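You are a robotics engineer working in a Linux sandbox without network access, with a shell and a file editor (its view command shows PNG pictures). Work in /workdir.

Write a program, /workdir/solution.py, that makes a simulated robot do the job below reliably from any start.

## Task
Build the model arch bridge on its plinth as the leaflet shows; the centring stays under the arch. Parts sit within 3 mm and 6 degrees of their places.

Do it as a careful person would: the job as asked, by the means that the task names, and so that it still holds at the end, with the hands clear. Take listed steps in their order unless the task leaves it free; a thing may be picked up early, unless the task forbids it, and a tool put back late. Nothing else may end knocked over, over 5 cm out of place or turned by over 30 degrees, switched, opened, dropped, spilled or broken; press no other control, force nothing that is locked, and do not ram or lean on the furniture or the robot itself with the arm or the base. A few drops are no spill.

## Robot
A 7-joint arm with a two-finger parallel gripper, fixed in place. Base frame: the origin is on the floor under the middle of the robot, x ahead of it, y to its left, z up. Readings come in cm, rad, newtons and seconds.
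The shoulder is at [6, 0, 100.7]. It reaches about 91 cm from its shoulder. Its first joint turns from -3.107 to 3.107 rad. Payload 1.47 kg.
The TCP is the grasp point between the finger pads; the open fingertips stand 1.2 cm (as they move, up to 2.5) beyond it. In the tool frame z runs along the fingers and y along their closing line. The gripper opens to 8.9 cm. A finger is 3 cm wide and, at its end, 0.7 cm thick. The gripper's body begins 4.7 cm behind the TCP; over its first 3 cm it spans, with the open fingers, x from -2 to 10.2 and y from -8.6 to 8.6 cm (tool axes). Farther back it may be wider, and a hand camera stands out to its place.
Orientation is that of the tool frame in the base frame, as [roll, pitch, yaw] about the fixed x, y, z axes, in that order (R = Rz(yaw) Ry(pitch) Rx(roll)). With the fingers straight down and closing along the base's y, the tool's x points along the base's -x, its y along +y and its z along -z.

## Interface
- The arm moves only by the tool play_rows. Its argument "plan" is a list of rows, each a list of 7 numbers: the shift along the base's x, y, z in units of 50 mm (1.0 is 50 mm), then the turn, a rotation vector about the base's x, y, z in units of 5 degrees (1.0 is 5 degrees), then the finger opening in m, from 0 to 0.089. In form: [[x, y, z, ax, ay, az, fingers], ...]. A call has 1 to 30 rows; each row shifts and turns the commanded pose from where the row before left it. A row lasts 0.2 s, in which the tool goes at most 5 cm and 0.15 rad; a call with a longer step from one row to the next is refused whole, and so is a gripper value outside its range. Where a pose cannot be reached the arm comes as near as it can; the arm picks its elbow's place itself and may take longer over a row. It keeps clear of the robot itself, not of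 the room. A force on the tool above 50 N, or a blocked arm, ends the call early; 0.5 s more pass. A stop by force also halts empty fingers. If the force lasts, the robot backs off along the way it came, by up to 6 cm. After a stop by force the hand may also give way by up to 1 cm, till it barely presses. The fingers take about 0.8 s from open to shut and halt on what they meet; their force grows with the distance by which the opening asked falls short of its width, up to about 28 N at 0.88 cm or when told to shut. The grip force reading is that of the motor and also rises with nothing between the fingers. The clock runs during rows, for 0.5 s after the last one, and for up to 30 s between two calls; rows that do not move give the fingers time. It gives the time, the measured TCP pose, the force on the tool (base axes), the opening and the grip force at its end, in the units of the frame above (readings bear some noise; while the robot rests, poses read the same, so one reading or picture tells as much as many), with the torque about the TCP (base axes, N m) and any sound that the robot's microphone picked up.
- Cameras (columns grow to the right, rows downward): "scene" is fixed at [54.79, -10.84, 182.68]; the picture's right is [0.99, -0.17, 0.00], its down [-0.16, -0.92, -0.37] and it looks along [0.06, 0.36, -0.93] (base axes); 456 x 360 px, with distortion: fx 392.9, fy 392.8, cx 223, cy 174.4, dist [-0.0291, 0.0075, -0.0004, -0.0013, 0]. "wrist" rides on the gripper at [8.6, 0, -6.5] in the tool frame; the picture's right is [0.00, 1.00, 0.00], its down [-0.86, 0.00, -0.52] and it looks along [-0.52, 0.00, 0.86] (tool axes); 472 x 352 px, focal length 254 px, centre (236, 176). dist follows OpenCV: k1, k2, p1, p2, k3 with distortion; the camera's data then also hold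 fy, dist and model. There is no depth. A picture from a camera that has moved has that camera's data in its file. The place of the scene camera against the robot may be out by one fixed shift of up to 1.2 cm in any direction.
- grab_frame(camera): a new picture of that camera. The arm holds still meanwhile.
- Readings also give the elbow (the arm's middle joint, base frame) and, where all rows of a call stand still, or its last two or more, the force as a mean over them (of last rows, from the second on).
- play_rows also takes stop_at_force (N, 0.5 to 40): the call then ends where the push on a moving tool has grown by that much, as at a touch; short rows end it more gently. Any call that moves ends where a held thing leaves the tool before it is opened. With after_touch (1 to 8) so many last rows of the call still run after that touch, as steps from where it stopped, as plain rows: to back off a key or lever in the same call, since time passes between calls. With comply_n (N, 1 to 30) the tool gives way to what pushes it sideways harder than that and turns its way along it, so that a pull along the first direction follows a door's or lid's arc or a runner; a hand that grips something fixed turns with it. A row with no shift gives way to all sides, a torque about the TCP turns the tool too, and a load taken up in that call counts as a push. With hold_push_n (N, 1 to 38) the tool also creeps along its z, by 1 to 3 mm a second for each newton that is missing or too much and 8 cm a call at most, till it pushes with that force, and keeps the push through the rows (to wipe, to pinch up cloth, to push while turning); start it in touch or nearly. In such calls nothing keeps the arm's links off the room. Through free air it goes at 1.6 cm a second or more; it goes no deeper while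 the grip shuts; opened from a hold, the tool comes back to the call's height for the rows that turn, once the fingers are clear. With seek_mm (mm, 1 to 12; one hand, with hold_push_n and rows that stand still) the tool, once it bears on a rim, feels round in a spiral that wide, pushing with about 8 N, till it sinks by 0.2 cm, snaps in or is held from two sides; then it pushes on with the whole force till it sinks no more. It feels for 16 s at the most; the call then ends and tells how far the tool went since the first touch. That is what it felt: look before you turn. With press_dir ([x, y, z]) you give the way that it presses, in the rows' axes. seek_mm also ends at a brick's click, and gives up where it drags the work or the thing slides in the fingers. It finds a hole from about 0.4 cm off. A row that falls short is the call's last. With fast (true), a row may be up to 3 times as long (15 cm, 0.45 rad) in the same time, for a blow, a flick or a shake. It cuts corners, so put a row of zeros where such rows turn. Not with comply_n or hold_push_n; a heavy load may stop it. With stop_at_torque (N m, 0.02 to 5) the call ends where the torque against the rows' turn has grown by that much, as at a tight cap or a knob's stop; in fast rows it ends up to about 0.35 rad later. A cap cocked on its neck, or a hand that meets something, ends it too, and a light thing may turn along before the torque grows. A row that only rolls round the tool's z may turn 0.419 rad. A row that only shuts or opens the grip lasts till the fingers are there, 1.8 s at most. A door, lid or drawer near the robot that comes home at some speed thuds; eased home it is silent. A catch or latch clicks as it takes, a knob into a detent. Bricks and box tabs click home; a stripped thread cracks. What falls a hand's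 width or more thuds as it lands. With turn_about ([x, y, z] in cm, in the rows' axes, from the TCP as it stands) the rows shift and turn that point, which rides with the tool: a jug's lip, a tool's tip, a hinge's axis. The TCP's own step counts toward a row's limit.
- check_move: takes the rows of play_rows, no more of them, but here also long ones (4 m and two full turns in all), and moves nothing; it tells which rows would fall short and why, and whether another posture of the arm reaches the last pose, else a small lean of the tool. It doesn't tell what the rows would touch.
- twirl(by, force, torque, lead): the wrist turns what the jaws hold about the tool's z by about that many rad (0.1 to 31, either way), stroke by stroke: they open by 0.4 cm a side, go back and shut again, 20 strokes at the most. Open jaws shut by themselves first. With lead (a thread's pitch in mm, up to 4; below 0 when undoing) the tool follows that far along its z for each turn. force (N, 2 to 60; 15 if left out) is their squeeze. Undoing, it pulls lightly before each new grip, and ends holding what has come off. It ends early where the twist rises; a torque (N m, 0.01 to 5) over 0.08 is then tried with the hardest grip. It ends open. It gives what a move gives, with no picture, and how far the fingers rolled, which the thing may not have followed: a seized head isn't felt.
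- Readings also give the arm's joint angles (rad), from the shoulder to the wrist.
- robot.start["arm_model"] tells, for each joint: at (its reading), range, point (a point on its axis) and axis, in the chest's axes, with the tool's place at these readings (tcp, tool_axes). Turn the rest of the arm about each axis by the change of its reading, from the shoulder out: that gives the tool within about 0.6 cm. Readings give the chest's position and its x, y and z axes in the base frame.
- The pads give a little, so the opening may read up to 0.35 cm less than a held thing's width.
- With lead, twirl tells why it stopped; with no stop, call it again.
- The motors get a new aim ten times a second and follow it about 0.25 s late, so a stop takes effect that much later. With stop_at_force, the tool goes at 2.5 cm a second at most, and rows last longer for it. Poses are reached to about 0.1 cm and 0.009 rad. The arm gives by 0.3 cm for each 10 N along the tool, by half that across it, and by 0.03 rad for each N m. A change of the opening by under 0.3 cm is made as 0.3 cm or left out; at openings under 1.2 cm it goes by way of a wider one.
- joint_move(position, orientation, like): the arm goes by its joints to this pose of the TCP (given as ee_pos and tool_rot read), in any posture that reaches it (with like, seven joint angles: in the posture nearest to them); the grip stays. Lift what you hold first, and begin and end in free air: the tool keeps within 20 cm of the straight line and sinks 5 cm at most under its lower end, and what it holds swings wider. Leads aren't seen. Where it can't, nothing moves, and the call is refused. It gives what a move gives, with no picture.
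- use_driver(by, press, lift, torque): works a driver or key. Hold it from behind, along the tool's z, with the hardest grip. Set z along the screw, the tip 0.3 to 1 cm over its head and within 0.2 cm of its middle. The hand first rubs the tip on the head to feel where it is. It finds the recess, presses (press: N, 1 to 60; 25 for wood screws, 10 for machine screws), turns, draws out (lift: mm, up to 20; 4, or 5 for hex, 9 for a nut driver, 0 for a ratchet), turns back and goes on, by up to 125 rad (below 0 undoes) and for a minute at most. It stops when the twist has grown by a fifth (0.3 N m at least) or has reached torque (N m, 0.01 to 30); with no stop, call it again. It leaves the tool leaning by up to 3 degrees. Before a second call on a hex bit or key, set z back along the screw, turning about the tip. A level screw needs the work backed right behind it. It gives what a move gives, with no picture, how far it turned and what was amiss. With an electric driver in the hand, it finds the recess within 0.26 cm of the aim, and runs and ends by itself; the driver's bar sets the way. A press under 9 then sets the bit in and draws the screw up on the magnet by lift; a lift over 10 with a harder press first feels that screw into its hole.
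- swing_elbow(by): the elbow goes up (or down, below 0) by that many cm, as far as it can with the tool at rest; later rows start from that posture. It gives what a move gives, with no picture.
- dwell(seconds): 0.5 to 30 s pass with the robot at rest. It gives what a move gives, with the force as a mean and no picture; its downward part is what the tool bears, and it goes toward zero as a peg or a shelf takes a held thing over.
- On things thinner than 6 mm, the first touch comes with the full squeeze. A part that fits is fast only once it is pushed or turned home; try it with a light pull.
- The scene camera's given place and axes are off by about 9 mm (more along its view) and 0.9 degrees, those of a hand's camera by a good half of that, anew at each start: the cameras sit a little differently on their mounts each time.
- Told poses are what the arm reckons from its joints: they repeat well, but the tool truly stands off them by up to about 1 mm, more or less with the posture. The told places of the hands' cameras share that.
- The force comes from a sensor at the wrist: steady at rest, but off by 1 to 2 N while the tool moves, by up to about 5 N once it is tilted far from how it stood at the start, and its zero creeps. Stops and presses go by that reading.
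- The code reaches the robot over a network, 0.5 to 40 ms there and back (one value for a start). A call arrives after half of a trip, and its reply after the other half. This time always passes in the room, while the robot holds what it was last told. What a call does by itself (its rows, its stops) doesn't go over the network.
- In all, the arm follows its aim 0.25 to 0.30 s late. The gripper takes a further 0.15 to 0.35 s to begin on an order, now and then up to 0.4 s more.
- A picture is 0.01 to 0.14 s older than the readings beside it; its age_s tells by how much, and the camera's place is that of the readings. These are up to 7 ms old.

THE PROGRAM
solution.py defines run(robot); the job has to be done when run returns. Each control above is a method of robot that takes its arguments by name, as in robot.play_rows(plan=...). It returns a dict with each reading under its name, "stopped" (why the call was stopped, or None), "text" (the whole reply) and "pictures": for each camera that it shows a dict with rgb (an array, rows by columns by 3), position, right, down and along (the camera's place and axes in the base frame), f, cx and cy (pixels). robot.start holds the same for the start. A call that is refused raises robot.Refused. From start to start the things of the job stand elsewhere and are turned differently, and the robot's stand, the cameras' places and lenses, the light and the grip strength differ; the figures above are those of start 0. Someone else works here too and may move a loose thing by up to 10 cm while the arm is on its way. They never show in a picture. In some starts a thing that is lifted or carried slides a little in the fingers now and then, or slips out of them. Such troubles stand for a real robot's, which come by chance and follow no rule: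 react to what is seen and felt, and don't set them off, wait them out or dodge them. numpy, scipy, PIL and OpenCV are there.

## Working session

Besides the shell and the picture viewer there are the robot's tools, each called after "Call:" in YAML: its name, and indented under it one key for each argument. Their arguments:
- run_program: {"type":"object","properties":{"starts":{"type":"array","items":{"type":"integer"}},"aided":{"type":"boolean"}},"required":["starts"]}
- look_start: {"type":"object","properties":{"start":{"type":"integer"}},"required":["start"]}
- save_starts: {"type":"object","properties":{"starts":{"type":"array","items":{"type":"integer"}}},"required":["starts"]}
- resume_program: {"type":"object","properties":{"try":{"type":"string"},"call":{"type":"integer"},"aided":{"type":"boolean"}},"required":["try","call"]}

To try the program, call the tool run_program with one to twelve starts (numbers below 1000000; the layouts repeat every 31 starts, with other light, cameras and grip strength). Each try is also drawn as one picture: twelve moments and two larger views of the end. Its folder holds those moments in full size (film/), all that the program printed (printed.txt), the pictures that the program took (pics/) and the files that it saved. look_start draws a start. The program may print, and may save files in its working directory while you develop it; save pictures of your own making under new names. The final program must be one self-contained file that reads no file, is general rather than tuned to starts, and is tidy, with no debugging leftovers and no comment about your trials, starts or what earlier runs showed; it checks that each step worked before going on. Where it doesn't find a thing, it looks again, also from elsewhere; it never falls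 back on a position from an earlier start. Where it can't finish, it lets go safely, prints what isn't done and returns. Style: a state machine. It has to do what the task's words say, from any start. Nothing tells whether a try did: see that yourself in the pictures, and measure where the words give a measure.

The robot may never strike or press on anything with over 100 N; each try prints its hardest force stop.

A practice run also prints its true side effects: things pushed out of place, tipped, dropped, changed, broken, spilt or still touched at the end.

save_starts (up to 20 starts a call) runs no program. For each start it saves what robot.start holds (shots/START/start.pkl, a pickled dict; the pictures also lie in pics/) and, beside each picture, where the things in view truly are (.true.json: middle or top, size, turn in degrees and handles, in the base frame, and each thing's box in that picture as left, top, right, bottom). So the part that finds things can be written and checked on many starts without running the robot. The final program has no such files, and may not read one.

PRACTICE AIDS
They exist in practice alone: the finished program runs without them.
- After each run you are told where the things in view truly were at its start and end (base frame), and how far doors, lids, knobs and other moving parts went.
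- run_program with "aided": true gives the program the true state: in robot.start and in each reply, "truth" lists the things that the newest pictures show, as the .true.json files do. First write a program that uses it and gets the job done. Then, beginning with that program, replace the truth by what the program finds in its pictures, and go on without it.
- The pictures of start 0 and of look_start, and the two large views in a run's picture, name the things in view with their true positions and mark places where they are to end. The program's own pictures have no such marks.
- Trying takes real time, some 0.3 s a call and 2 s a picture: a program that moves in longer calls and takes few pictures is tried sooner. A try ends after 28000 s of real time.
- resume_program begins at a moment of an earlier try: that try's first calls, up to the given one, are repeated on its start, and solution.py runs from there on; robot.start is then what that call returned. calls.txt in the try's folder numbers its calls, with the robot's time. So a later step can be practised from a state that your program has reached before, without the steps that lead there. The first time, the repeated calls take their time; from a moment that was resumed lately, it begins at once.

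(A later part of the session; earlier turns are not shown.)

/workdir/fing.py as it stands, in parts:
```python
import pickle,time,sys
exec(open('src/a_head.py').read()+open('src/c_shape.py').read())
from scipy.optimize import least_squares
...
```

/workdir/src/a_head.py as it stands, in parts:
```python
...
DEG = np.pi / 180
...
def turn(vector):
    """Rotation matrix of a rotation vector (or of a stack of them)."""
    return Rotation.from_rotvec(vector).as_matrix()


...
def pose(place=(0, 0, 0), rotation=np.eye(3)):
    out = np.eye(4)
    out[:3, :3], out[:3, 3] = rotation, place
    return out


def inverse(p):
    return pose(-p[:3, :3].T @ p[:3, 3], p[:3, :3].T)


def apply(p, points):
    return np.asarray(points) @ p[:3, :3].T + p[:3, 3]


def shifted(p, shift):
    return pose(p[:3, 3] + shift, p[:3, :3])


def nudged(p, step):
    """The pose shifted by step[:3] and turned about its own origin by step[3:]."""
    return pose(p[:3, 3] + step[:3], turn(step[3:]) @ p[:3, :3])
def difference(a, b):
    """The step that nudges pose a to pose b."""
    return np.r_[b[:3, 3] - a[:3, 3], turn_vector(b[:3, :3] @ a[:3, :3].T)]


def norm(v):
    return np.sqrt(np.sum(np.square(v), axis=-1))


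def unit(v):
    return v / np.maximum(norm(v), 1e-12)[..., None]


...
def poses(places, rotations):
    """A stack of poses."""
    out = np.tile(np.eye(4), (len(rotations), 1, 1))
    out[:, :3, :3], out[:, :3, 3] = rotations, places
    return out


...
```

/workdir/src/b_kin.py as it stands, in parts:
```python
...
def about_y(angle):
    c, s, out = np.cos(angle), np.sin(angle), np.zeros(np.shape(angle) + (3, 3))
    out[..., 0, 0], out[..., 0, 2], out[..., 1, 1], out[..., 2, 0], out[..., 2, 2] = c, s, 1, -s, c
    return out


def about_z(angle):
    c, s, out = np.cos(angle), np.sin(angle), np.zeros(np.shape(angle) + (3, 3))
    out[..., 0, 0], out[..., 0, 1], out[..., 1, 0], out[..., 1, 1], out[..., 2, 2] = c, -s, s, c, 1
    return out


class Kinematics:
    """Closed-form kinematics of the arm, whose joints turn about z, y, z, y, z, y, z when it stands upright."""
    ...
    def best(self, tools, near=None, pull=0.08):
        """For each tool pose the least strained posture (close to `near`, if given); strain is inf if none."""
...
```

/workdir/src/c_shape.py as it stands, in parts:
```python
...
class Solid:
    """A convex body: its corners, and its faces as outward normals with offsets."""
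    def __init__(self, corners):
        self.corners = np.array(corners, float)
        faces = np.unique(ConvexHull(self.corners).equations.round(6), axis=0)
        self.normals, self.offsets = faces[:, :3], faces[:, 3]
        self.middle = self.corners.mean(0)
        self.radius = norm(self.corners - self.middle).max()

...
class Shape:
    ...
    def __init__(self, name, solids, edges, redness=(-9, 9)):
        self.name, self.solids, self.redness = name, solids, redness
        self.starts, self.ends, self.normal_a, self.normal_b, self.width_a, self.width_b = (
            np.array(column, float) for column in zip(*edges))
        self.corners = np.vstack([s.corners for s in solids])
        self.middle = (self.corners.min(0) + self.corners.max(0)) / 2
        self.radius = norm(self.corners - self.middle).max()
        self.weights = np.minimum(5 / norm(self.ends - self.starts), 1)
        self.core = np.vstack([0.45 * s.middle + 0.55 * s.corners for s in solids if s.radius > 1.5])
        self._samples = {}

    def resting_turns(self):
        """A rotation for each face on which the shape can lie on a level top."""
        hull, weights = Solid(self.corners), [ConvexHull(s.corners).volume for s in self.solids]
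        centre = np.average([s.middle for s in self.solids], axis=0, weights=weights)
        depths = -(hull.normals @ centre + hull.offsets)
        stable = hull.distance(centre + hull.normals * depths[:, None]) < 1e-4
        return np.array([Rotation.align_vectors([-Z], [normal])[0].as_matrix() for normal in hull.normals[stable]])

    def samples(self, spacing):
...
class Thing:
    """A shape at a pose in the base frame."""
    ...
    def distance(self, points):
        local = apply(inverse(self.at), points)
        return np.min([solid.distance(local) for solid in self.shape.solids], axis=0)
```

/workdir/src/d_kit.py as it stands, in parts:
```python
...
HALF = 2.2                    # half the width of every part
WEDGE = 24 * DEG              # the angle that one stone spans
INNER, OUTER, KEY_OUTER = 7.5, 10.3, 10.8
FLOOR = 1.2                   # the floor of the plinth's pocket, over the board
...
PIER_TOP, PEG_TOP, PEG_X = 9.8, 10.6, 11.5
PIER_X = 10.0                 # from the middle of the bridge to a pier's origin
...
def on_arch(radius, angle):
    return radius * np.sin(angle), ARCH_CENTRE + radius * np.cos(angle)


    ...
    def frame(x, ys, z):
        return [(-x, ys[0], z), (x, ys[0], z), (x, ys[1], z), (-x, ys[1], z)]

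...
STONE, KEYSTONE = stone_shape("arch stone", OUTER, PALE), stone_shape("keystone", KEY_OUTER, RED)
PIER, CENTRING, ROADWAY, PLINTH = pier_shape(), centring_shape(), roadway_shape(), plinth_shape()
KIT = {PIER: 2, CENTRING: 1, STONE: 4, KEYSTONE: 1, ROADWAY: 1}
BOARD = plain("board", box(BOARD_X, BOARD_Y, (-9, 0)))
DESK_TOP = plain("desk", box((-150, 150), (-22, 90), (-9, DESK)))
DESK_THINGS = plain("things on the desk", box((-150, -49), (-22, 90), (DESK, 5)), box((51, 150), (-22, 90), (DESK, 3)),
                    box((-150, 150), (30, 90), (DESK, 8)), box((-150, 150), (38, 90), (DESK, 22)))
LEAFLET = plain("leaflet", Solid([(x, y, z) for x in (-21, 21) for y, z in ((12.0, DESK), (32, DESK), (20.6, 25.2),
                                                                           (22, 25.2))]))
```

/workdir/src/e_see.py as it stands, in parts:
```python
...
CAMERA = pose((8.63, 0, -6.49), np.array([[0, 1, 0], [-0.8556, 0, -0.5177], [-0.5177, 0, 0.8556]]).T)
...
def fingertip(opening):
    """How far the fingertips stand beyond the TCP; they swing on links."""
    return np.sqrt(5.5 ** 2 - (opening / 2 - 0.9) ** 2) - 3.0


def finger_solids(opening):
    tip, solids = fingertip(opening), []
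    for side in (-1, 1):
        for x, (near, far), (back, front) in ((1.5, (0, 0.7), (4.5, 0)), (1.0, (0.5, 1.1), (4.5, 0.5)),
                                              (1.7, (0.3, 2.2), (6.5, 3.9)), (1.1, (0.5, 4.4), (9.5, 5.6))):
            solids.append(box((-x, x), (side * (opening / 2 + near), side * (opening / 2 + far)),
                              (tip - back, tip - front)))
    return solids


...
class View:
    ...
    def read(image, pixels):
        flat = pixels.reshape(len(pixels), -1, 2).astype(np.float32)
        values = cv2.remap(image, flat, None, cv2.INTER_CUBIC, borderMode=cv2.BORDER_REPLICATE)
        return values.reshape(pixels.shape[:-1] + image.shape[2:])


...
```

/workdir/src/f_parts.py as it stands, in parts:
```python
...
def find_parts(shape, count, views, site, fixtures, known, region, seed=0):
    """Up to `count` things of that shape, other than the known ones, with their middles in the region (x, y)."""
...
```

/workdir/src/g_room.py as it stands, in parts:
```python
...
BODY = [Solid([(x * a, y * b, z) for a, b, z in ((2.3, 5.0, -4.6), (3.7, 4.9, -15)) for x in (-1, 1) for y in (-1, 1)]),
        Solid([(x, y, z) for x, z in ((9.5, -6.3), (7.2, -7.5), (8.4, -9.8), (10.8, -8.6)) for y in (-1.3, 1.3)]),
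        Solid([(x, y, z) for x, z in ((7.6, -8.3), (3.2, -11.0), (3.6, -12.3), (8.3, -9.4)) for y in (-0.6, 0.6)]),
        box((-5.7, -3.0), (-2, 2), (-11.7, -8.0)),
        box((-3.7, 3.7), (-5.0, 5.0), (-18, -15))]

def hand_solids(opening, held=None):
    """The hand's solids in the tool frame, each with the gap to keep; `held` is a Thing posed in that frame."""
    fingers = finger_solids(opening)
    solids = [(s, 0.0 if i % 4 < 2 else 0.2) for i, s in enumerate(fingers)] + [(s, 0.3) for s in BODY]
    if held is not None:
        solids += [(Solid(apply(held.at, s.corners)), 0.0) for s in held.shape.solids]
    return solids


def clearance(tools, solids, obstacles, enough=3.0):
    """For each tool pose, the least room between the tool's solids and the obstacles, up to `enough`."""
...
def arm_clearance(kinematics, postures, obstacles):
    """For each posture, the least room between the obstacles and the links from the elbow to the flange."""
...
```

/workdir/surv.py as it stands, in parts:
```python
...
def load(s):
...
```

```bash
cd /workdir; python - <<'EOF'
p='src/c_shape.py'; s=open(p).read()
s=s.replace('''        self._samples = {}

    def resting_turns(self):
        """A rotation for each face on which the shape can lie on a level top."""
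        hull, weights = Solid(self.corners), [ConvexHull(s.corners).volume for s in self.solids]
        centre = np.average([s.middle for s in self.solids], axis=0, weights=weights)
        depths = -(hull.normals @ centre + hull.offsets)
        stable = hull.distance(centre + hull.normals * depths[:, None]) < 1e-4
        return np.array([Rotation.align_vectors([-Z], [normal])[0].as_matrix() for normal in hull.normals[stable]])
''','''        self.volume = sum(s.volume for s in solids)
        self.balance = sum(s.volume * s.middle for s in solids) / self.volume
        self._samples = {}

    def distance(self, points):
        return np.min([solid.distance(points) for solid in self.solids], axis=0)

    def resting_turns(self):
        """A rotation for each face on which the shape can lie on a level top."""
        hull = Solid(self.corners)
        depths = -(hull.normals @ self.balance + hull.offsets)
        stable = hull.distance(self.balance + hull.normals * depths[:, None]) < 1e-4
        return np.array([Rotation.align_vectors([-Z], [normal])[0].as_matrix() for normal in hull.normals[stable]])
''')
s=s.replace('''        faces = np.unique(ConvexHull(self.corners).equations.round(6), axis=0)
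        self.normals, self.offsets = faces[:, :3], faces[:, 3]
''','''        hull = ConvexHull(self.corners)
        faces = np.unique(hull.equations.round(6), axis=0)
        self.normals, self.offsets, self.volume = faces[:, :3], faces[:, 3], hull.volume
''')
s=s.replace('''        local = apply(inverse(self.at), points)
        return np.min([solid.distance(local) for solid in self.shape.solids], axis=0)
''','''        return self.shape.distance(apply(inverse(self.at), points))
''')
open(p,'w').write(s)
p='src/a_head.py'; s=open(p).read()
s=s.replace('''def shifted(p, shift):
    return pose(p[:3, 3] + shift, p[:3, :3])
''','''def shifted(p, shift):
    """The pose (or each of a stack) shifted in the base frame."""
    out = np.array(p)
    out[..., :3, 3] += shift
    return out
''')
open(p,'w').write(s)
p='src/d_kit.py'; s=open(p).read()
s+='''

class Slot:
    """A part's place in the site frame, the leaflet's step that fills it, and the height to line up at."""

    def __init__(self, name, shape, step, at, hover):
        self.name, self.shape, self.step, self.hover = name, shape, step, hover
        self.ways = [at] if shape is PIER else [at, at @ pose(rotation=about_z(np.pi))]

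    def nearest(self, site, at):
        """Of the ways round that the part fits, the pose nearest to `at`."""
        return min((site @ way for way in self.ways), key=lambda way: norm(difference(at, way)[3:]))

    def miss(self, site, thing):
        """How far the thing's middle lies from the place (cm), and how far it is turned (rad)."""
        way = self.nearest(site, thing.at)
        return norm(apply(way, self.shape.middle) - thing.middle), norm(difference(thing.at, way)[3:])


def in_arch(wedges):
    x, z = on_arch(INNER * np.cos(WEDGE / 2), wedges * WEDGE)
    return pose((x, 0, FLOOR + z), about_y(wedges * WEDGE))


SLOTS = [Slot("left pier", PIER, 1, pose((-PIER_X, 0, FLOOR), about_z(np.pi)), 2.0),
         Slot("right pier", PIER, 1, pose((PIER_X, 0, FLOOR)), 2.0),
         Slot("centring", CENTRING, 2, pose((0, 0, FLOOR)), 5.5),
         Slot("left lower stone", STONE, 3, in_arch(-2), 5.0),
         Slot("right lower stone", STONE, 3, in_arch(2), 5.0),
         Slot("left upper stone", STONE, 4, in_arch(-1), 3.5),
         Slot("right upper stone", STONE, 4, in_arch(1), 3.5),
         Slot("keystone", KEYSTONE, 5, in_arch(0), 4.0),
         Slot("roadway", ROADWAY, 6, pose((0, 0, FLOOR + PIER_TOP)), 2.5)]
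'''
open(p,'w').write(s)
p='src/g_room.py'; s=open(p).read()
s=s.replace('''def hand_solids(opening, held=None):
    """The hand's solids in the tool frame, each with the gap to keep; `held` is a Thing posed in that frame."""
    fingers = finger_solids(opening)
    solids = [(s, 0.0 if i % 4 < 2 else 0.2) for i, s in enumerate(fingers)] + [(s, 0.3) for s in BODY]
''','''def hand_solids(opening, held=None):
    """The hand's solids in the tool frame, each with the gap to keep; `held` is a Thing posed in that frame."""
    fingers = finger_solids(opening)
    solids = [(s, 0.0 if i % 4 < 3 else 0.2) for i, s in enumerate(fingers)] + [(s, 0.3) for s in BODY]
''')
open(p,'w').write(s)
p='src/e_see.py'; s=open(p).read()
s=s.replace('''def finger_solids(opening):
''','''@functools.lru_cache(maxsize=64)
def finger_solids(opening):
''')
open(p,'w').write(s)
EOF
cat > src/i_grips.py <<'EOF'


# ---------------------------------------------------------------- choosing grips

SINK = 0.35                   # how much the pads give, both together
SPARES = (1.8, 1.0)           # how much wider than a part the fingers open
STAND_OFF = 5.0               # the way in and out along the fingers
PAD = np.array([(x, 0, -z) for x in np.arange(-1.25, 1.3, 0.5) for z in np.arange(0.25, 3.3, 0.5)])


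class Grips:
    """Ways to hold a part: tool poses in its frame, with the width gripped, the middle of the contact and a cost."""

    def __init__(self, tools, widths, contacts, kinds, costs):
        self.tools, self.widths, self.contacts, self.kinds, self.costs = tools, widths, contacts, kinds, costs

    def columns(self):
        return self.tools, self.widths, self.contacts, self.kinds, self.costs

    def __getitem__(self, rows):
        return Grips(*(column[rows] for column in self.columns()))


def grips_across(shape, closing, width, through, penalty, least_area=3.2):
    """The grips that close along an axis, on faces `width` apart and evenly about the point `through`."""
    side = unit(np.cross(closing, Z if abs(closing[2]) < 0.9 else Y))
    angles = np.arange(36) * 10 * DEG
    axes = turn(np.outer(angles, closing)) @ np.array([side, closing, np.cross(side, closing)]).T
    step, reach = (0.35, 2.8) if shape.radius < 4 else (0.6, 6.6)
    offsets = np.array([(x, 0, z) for x in np.arange(-reach, reach + 0.1, step) for z in np.arange(-reach, 3.1, step)])
    kinds = np.repeat(np.arange(len(axes)), len(offsets))
    tips = (through + offsets @ axes.transpose(0, 2, 1)).reshape(-1, 3)
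    pads = tips[:, None] + PAD @ axes[kinds].transpose(0, 2, 1)
    bearing = np.min([np.clip(0.5 - shape.distance(pads + way * (width / 2 - 0.2) * closing) / 0.4, 0, 1)
                      for way in (-1, 1)], axis=0)
    areas, centres = 0.25 * bearing.sum(1), bearing @ PAD / (bearing.sum(1)[:, None] + 1e-9)
    rows = np.flatnonzero((areas > least_area) & (np.abs(centres[:, 0]) < 0.7) & (centres[:, 2] < -0.6))
    axes, tips, kinds = axes[kinds[rows]], tips[rows], kinds[rows]
    tools = poses(tips - fingertip(width - SINK) * axes[:, :, 2], axes)
    contacts = tips + np.einsum("nij,nj->ni", axes, centres[rows])
    costs = penalty + 2.5 * np.maximum(1 - areas[rows] / 7, 0) + 0.3 * np.abs(centres[rows, 0])
    both = Grips(np.concatenate([tools, tools @ pose(rotation=about_z(np.pi))]), np.full(2 * len(rows), width),
                 np.tile(contacts, (2, 1)), np.r_[kinds, kinds + 36], np.tile(costs, 2))
    room = np.min([clearance(both.tools @ pose(-back * Z), hand_solids(width + SPARES[1]), [Thing(shape, np.eye(4))])
                   for back in (-0.3, 2, 4)], axis=0)
    return both[room > 0.15]


@functools.lru_cache(maxsize=None)
def grips_for(shape):
    """All grips on a shape; those across its front and back come cheapest."""
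    pairs = [(Y, 2 * HALF, shape.middle, 0.0)]
    size = np.ptp(shape.corners, axis=0)
    if shape is PIER:
        column = shape.solids[0]
        depth = np.ptp(column.corners[:, 0])
        pairs.append((X, depth, column.middle + 2 * Z, 0.2))
        for corner in (np.array([depth, 2 * HALF, 0]), np.array([depth, -2 * HALF, 0])):
            pairs.append((unit(corner), norm(corner), column.middle + 2 * Z, 3.0, 0.9))
    else:
        pairs.append((Z, size[2], shape.middle, 0.5, 1.0 if shape is ROADWAY else 3.2))
    if shape in (STONE, KEYSTONE):
        pairs.append((X, size[0], shape.middle, 2.0, 1.5))
    sets = [grips_across(shape, *pair) for pair in pairs]
    for k, grips in enumerate(sets):
        grips.kinds += 100 * k
    grips = Grips(*map(np.concatenate, zip(*(grips.columns() for grips in sets))))
    if shape is ROADWAY:
        grips.costs += 3.0 * ~shows_a_hole(grips.tools)
    return grips


def shows_a_hole(tools):
    """Whether the hand camera looks steeply down on one of the roadway's holes in these grips."""
    cameras = tools @ CAMERA
    rays = unit(np.array([[-PEG_X, 0, 0.7], [PEG_X, 0, 0.7]]) - cameras[:, None, :3, 3])
    return np.any((np.sum(rays * cameras[:, None, :3, 2], 2) > np.cos(27 * DEG)) & (rays[..., 2] < -0.8), axis=1)


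def access(kinematics, shape, at, grips, obstacles, least=0.15):
    """The cost (inf if it can't be done) of taking or leaving a part at a pose by each grip, and the opening for it.

    The shut hand goes straight up and down, the open one along its fingers.  `at` may be one pose for each grip.
    """
    tools = at @ grips.tools
    levers = np.einsum("...ij,...j->...i", at[..., :2, :3], grips.contacts - shape.balance)
    tilts = np.arccos(np.clip(-tools[:, 2, 2], -1, 1))
    costs = np.where(tilts < 82 * DEG, tilts ** 2 + shape.volume * norm(levers) / 700, np.inf) + grips.costs / 2
    openings = grips.widths.copy()

    def room_along(rows, opening, steps):
        room = np.ones(len(rows))
        for step in steps:
            left = room > least
            room[left] = np.minimum(room[left], clearance(step(tools[rows[left]]), hand_solids(opening), obstacles, 1.0))
        return np.where(room > least, 4 * np.maximum(0.65 - room, 0) ** 2 + 0.3 * (1 - room), np.inf)

    rising = [functools.partial(shifted, shift=rise * Z) for rise in (0, 1, 3)]
    backing = [lambda t, back=back: t @ pose(-back * Z) for back in (0, 1.5, 3, STAND_OFF)]
    for width in np.unique(grips.widths):
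        rows = np.flatnonzero((grips.widths == width) & (costs < np.inf))
        costs[rows] += room_along(rows, width - SINK, rising)
        rows = rows[costs[rows] < np.inf]
        options = [room_along(rows, width + spare, backing) + 0.8 * k for k, spare in enumerate(SPARES)]
        costs[rows] += np.min(options, axis=0)
        openings[rows] += np.take(SPARES, np.argmin(options, axis=0))
    for step in (rising[0], rising[-1], backing[-1]):
        rows = np.flatnonzero(costs < np.inf)
        postures, strains = kinematics.best(step(tools[rows]))
        costs[rows] += np.where(arm_clearance(kinematics, postures, obstacles) > 0.8, strains / 5, np.inf)
    return costs, openings
EOF
cat > t_plan.py <<'EOF'
from surv import *
for sh in KIT:
    t=time.time(); g=grips_for(sh); print(sh.name,len(g.costs),np.bincount(g.kinds//100),'%.1fs'%(time.time()-t))
s=int(sys.argv[1])
views,tags,pl,T,d=load(s); site=pl.at; known=[]
kin=Kinematics(d['start'])
fixtures=[Thing(x,site) for x in (BOARD,DESK_TOP,PLINTH,LEAFLET,DESK_THINGS)]
for shape in (ROADWAY,PIER,CENTRING,KEYSTONE,STONE): known+=find_parts(shape,KIT[shape],views,site,fixtures,known,((-46,46),(-21,26)))
def td(tool): 
    z=(inverse(site)@tool)[:3]; return f"z{z[:,2].round(2)} x{z[:,0].round(1)} tip{(z[:,3]+2.36*z[:,2]).round(2)}"
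picks={}
for th in known:
    t=time.time(); g=grips_for(th.shape); c,o=access(kin,th.shape,th.at,g,fixtures+[k for k in known if k is not th]); picks[th]=c
    print(th.shape.name,apply(inverse(site),th.middle).round(0),np.isfinite(c).sum(),'%.2f'%c.min(),'%.1fs'%(time.time()-t))
for sl in SLOTS:
    ob=fixtures+[Thing(o.shape,site@o.ways[0]) for o in SLOTS if o.step<=sl.step and o is not sl]
    t=time.time(); g=grips_for(sl.shape); cs=np.array([access(kin,sl.shape,site@w,g,ob)[0] for w in sl.ways]); c=cs.min(0); k=c.argmin()
    print(sl.name,np.isfinite(c).sum(),'%.2f'%c.min(),td(site@sl.ways[cs[:,k].argmin()]@g.tools[k]),'%.1fs'%(time.time()-t))
    for th in known:
        if th.shape is sl.shape:
            k=(c+picks[th]).argmin(); print('     %.2f'%(c+picks[th])[k],g.kinds[k],'%.2f'%g.costs[k],td(th.at@g.tools[k]),'|',td(site@sl.ways[cs[:,k].argmin()]@g.tools[k]))
EOF
OMP_NUM_THREADS=1 python t_plan.py 37
```

```text
pier 9270 [5906 2130  617  617] 2.8s
centring 8864 [7464 1400] 1.2s
arch stone 18038 [5696 7588 4754] 1.1s
keystone 19004 [6716 7588 4700] 1.0s
roadway 8114 [3650 4464] 1.7s
roadway [ -0. -13.   1.] 132 1.83 0.1s
pier [-23.   4.   5.] 2416 0.04 1.5s
pier [29. 20.  1.] 0 inf 0.1s
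centring [-26.  -5.   3.] 2486 0.24 1.6s
keystone [37.  0.  0.] 52 1.62 0.5s
arch stone [ 18. -10.   1.] 1129 0.25 0.9s
arch stone [-20. -15.   1.] 1114 0.28 1.3s
arch stone [-28. -16.   1.] 1299 0.32 1.1s
arch stone [ 35. -11.   1.] 225 0.57 0.7s
left pier 3369 0.04 z[-0. -0. -1.] x[ 1. -0. -0.] tip[-10.6    0.     8.32] 1.8s
     0.09 54 0.04 z[ 0.  0. -1.] x[-0.5  0.9  0. ] tip[-22.81   4.76   7.14] | z[-0. -0. -1.] x[-1.  0.  0.] tip[-10.6    0.     8.32]
     inf 0 1.44 z[0.22 0.98 0.01] x[-1.   0.2 -0. ] tip[30.68 15.57  0.92] | z[0. 0. 1.] x[-1.  0. -0.] tip[-7.    0.    2.88]
right pier 2438 0.05 z[ 0. -0. -1.] x[-1.  0. -0.] tip[10.6  -0.    8.32] 1.8s
     0.09 54 0.04 z[ 0.  0. -1.] x[-0.5  0.9  0. ] tip[-22.81   4.76   7.14] | z[ 0. -0. -1.] x[1. 0. 0.] tip[10.6  -0.    8.32]
     inf 0 1.44 z[0.22 0.98 0.01] x[-1.   0.2 -0. ] tip[30.68 15.57  0.92] | z[0. 0. 1.] x[ 1. -0.  0.] tip[7.   0.   2.88]
centring 736 0.00 z[-0. -0. -1.] x[ 1. -0. -0.] tip[ 0.   -0.    3.79] 1.3s
     0.40 20 0.02 z[ 0.34 -0.06 -0.94] x[ 0.9 -0.2  0.3] tip[-25.79  -4.65   3.36] | z[ 0.34 -0.   -0.94] x[ 0.9 -0.   0.3] tip[0.56 0.   4.6 ]
left lower stone 260 0.80 z[-0.21 -0.   -0.98] x[-1.   0.   0.2] tip[-7.22  0.    5.85] 1.0s
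     2.26 22 1.28 z[ 0.39  0.5  -0.77] x[0.5 0.6 0.6] tip[ 17.94 -10.22   1.71] | z[ 0.14 -0.   -0.99] x[-1.   0.  -0.1] tip[-6.52  0.    6.4 ]
     2.32 50 1.28 z[-0.65  0.05 -0.76] x[-0.8  0.1  0.7] tip[-19.91 -15.48   1.65] | z[ 0.14  0.   -0.99] x[-1.   0.  -0.1] tip[-6.52  0.    6.4 ]
     2.52 58 1.28 z[ 0.23  0.6  -0.77] x[-0.3 -0.7 -0.6] tip[-28.52 -16.39   1.6 ] | z[ 0.14 -0.   -0.99] x[1.  0.  0.1] tip[-6.52  0.    6.4 ]
     1.73 50 0.89 z[ 0.04  0.49 -0.87] x[0.8 0.5 0.3] tip[ 35.21 -10.68   0.99] | z[ 0.14  0.   -0.99] x[-1.   0.  -0.1] tip[-6.47  0.    6.05]
right lower stone 260 0.80 z[ 0.21 -0.   -0.98] x[ 1.  -0.   0.2] tip[ 7.22 -0.    5.85] 1.0s
     2.26 22 1.28 z[ 0.39  0.5  -0.77] x[0.5 0.6 0.6] tip[ 17.94 -10.22   1.71] | z[-0.14 -0.   -0.99] x[ 1.  -0.  -0.1] tip[6.52 0.   6.4 ]
     2.32 50 1.28 z[-0.65  0.05 -0.76] x[-0.8  0.1  0.7] tip[-19.91 -15.48   1.65] | z[-0.14 -0.   -0.99] x[ 1.   0.  -0.1] tip[6.52 0.   6.4 ]
     2.52 58 1.28 z[ 0.23  0.6  -0.77] x[-0.3 -0.7 -0.6] tip[-28.52 -16.39   1.6 ] | z[-0.14 -0.   -0.99] x[-1.  -0.   0.1] tip[6.52 0.   6.4 ]
     1.73 50 0.89 z[ 0.04  0.49 -0.87] x[0.8 0.5 0.3] tip[ 35.21 -10.68   0.99] | z[-0.14 -0.   -0.99] x[ 1.   0.  -0.1] tip[ 6.47 -0.    6.05]
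left upper stone 452 0.53 z[ 0.24 -0.   -0.97] x[-1.   0.  -0.2] tip[-3.12  0.    7.92] 0.9s
     0.87 18 0.34 z[-0.   -0.01 -1.  ] x[ 0.6  0.8 -0. ] tip[ 17.88 -10.32   0.75] | z[ 0.41 -0.   -0.91] x[-0.9  0.  -0.4] tip[-2.95 -0.    7.68]
     0.90 18 0.34 z[-0.01 -0.01 -1.  ] x[ 1.  -0.1 -0. ] tip[-20.51 -15.43   0.7 ] | z[ 0.41 -0.   -0.91] x[-0.9  0.  -0.4] tip[-2.95 -0.    7.68]
     0.93 54 0.34 z[ 0. -0. -1.] x[-0.4 -0.9  0. ] tip[-28.56 -16.5    0.64] | z[ 0.41 -0.   -0.91] x[0.9 0.  0.4] tip[-2.95 -0.    7.68]
     1.32 51 0.93 z[-0.09  0.4  -0.91] x[0.8 0.6 0.2] tip[ 35.22 -10.68   0.99] | z[-0.1   0.   -0.99] x[-1.   0.   0.1] tip[-3.54  0.    8.18]
right upper stone 452 0.53 z[-0.24 -0.   -0.97] x[ 1.  -0.  -0.2] tip[ 3.12 -0.    7.92] 1.0s
     0.87 18 0.34 z[-0.   -0.01 -1.  ] x[ 0.6  0.8 -0. ] tip[ 17.88 -10.32   0.75] | z[-0.41  0.   -0.91] x[ 0.9 -0.  -0.4] tip[2.95 0.   7.68]
     0.90 18 0.34 z[-0.01 -0.01 -1.  ] x[ 1.  -0.1 -0. ] tip[-20.51 -15.43   0.7 ] | z[-0.41  0.   -0.91] x[ 0.9 -0.  -0.4] tip[2.95 0.   7.68]
     0.93 54 0.34 z[ 0. -0. -1.] x[-0.4 -0.9  0. ] tip[-28.56 -16.5    0.64] | z[-0.41  0.   -0.91] x[-0.9  0.   0.4] tip[2.95 0.   7.68]
     1.32 51 0.93 z[-0.09  0.4  -0.91] x[0.8 0.6 0.2] tip[ 35.22 -10.68   0.99] | z[ 0.1  -0.   -0.99] x[1.  0.  0.1] tip[3.54 0.   8.18]
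keystone 62 0.85 z[-0. -0. -1.] x[ 1. -0. -0.] tip[0.   0.   8.82] 0.6s
     inf 0 1.19 z[ 0.95 -0.24  0.22] x[-0.2  0.   1. ] tip[38.46  0.03 -1.06] | z[0. 0. 1.] x[ 1. -0.  0.] tip[-1.75  0.   10.18]
roadway 894 1.07 z[-0. -0. -1.] x[ 1. -0. -0.] tip[ 4.8  -0.   10.77] 1.2s
     3.10 18 1.03 z[ 0.   -0.01 -1.  ] x[1. 0. 0.] tip[  3.59 -12.99   0.39] | z[-0. -0. -1.] x[ 1. -0. -0.] tip[ 3.6  -0.   11.37]
```

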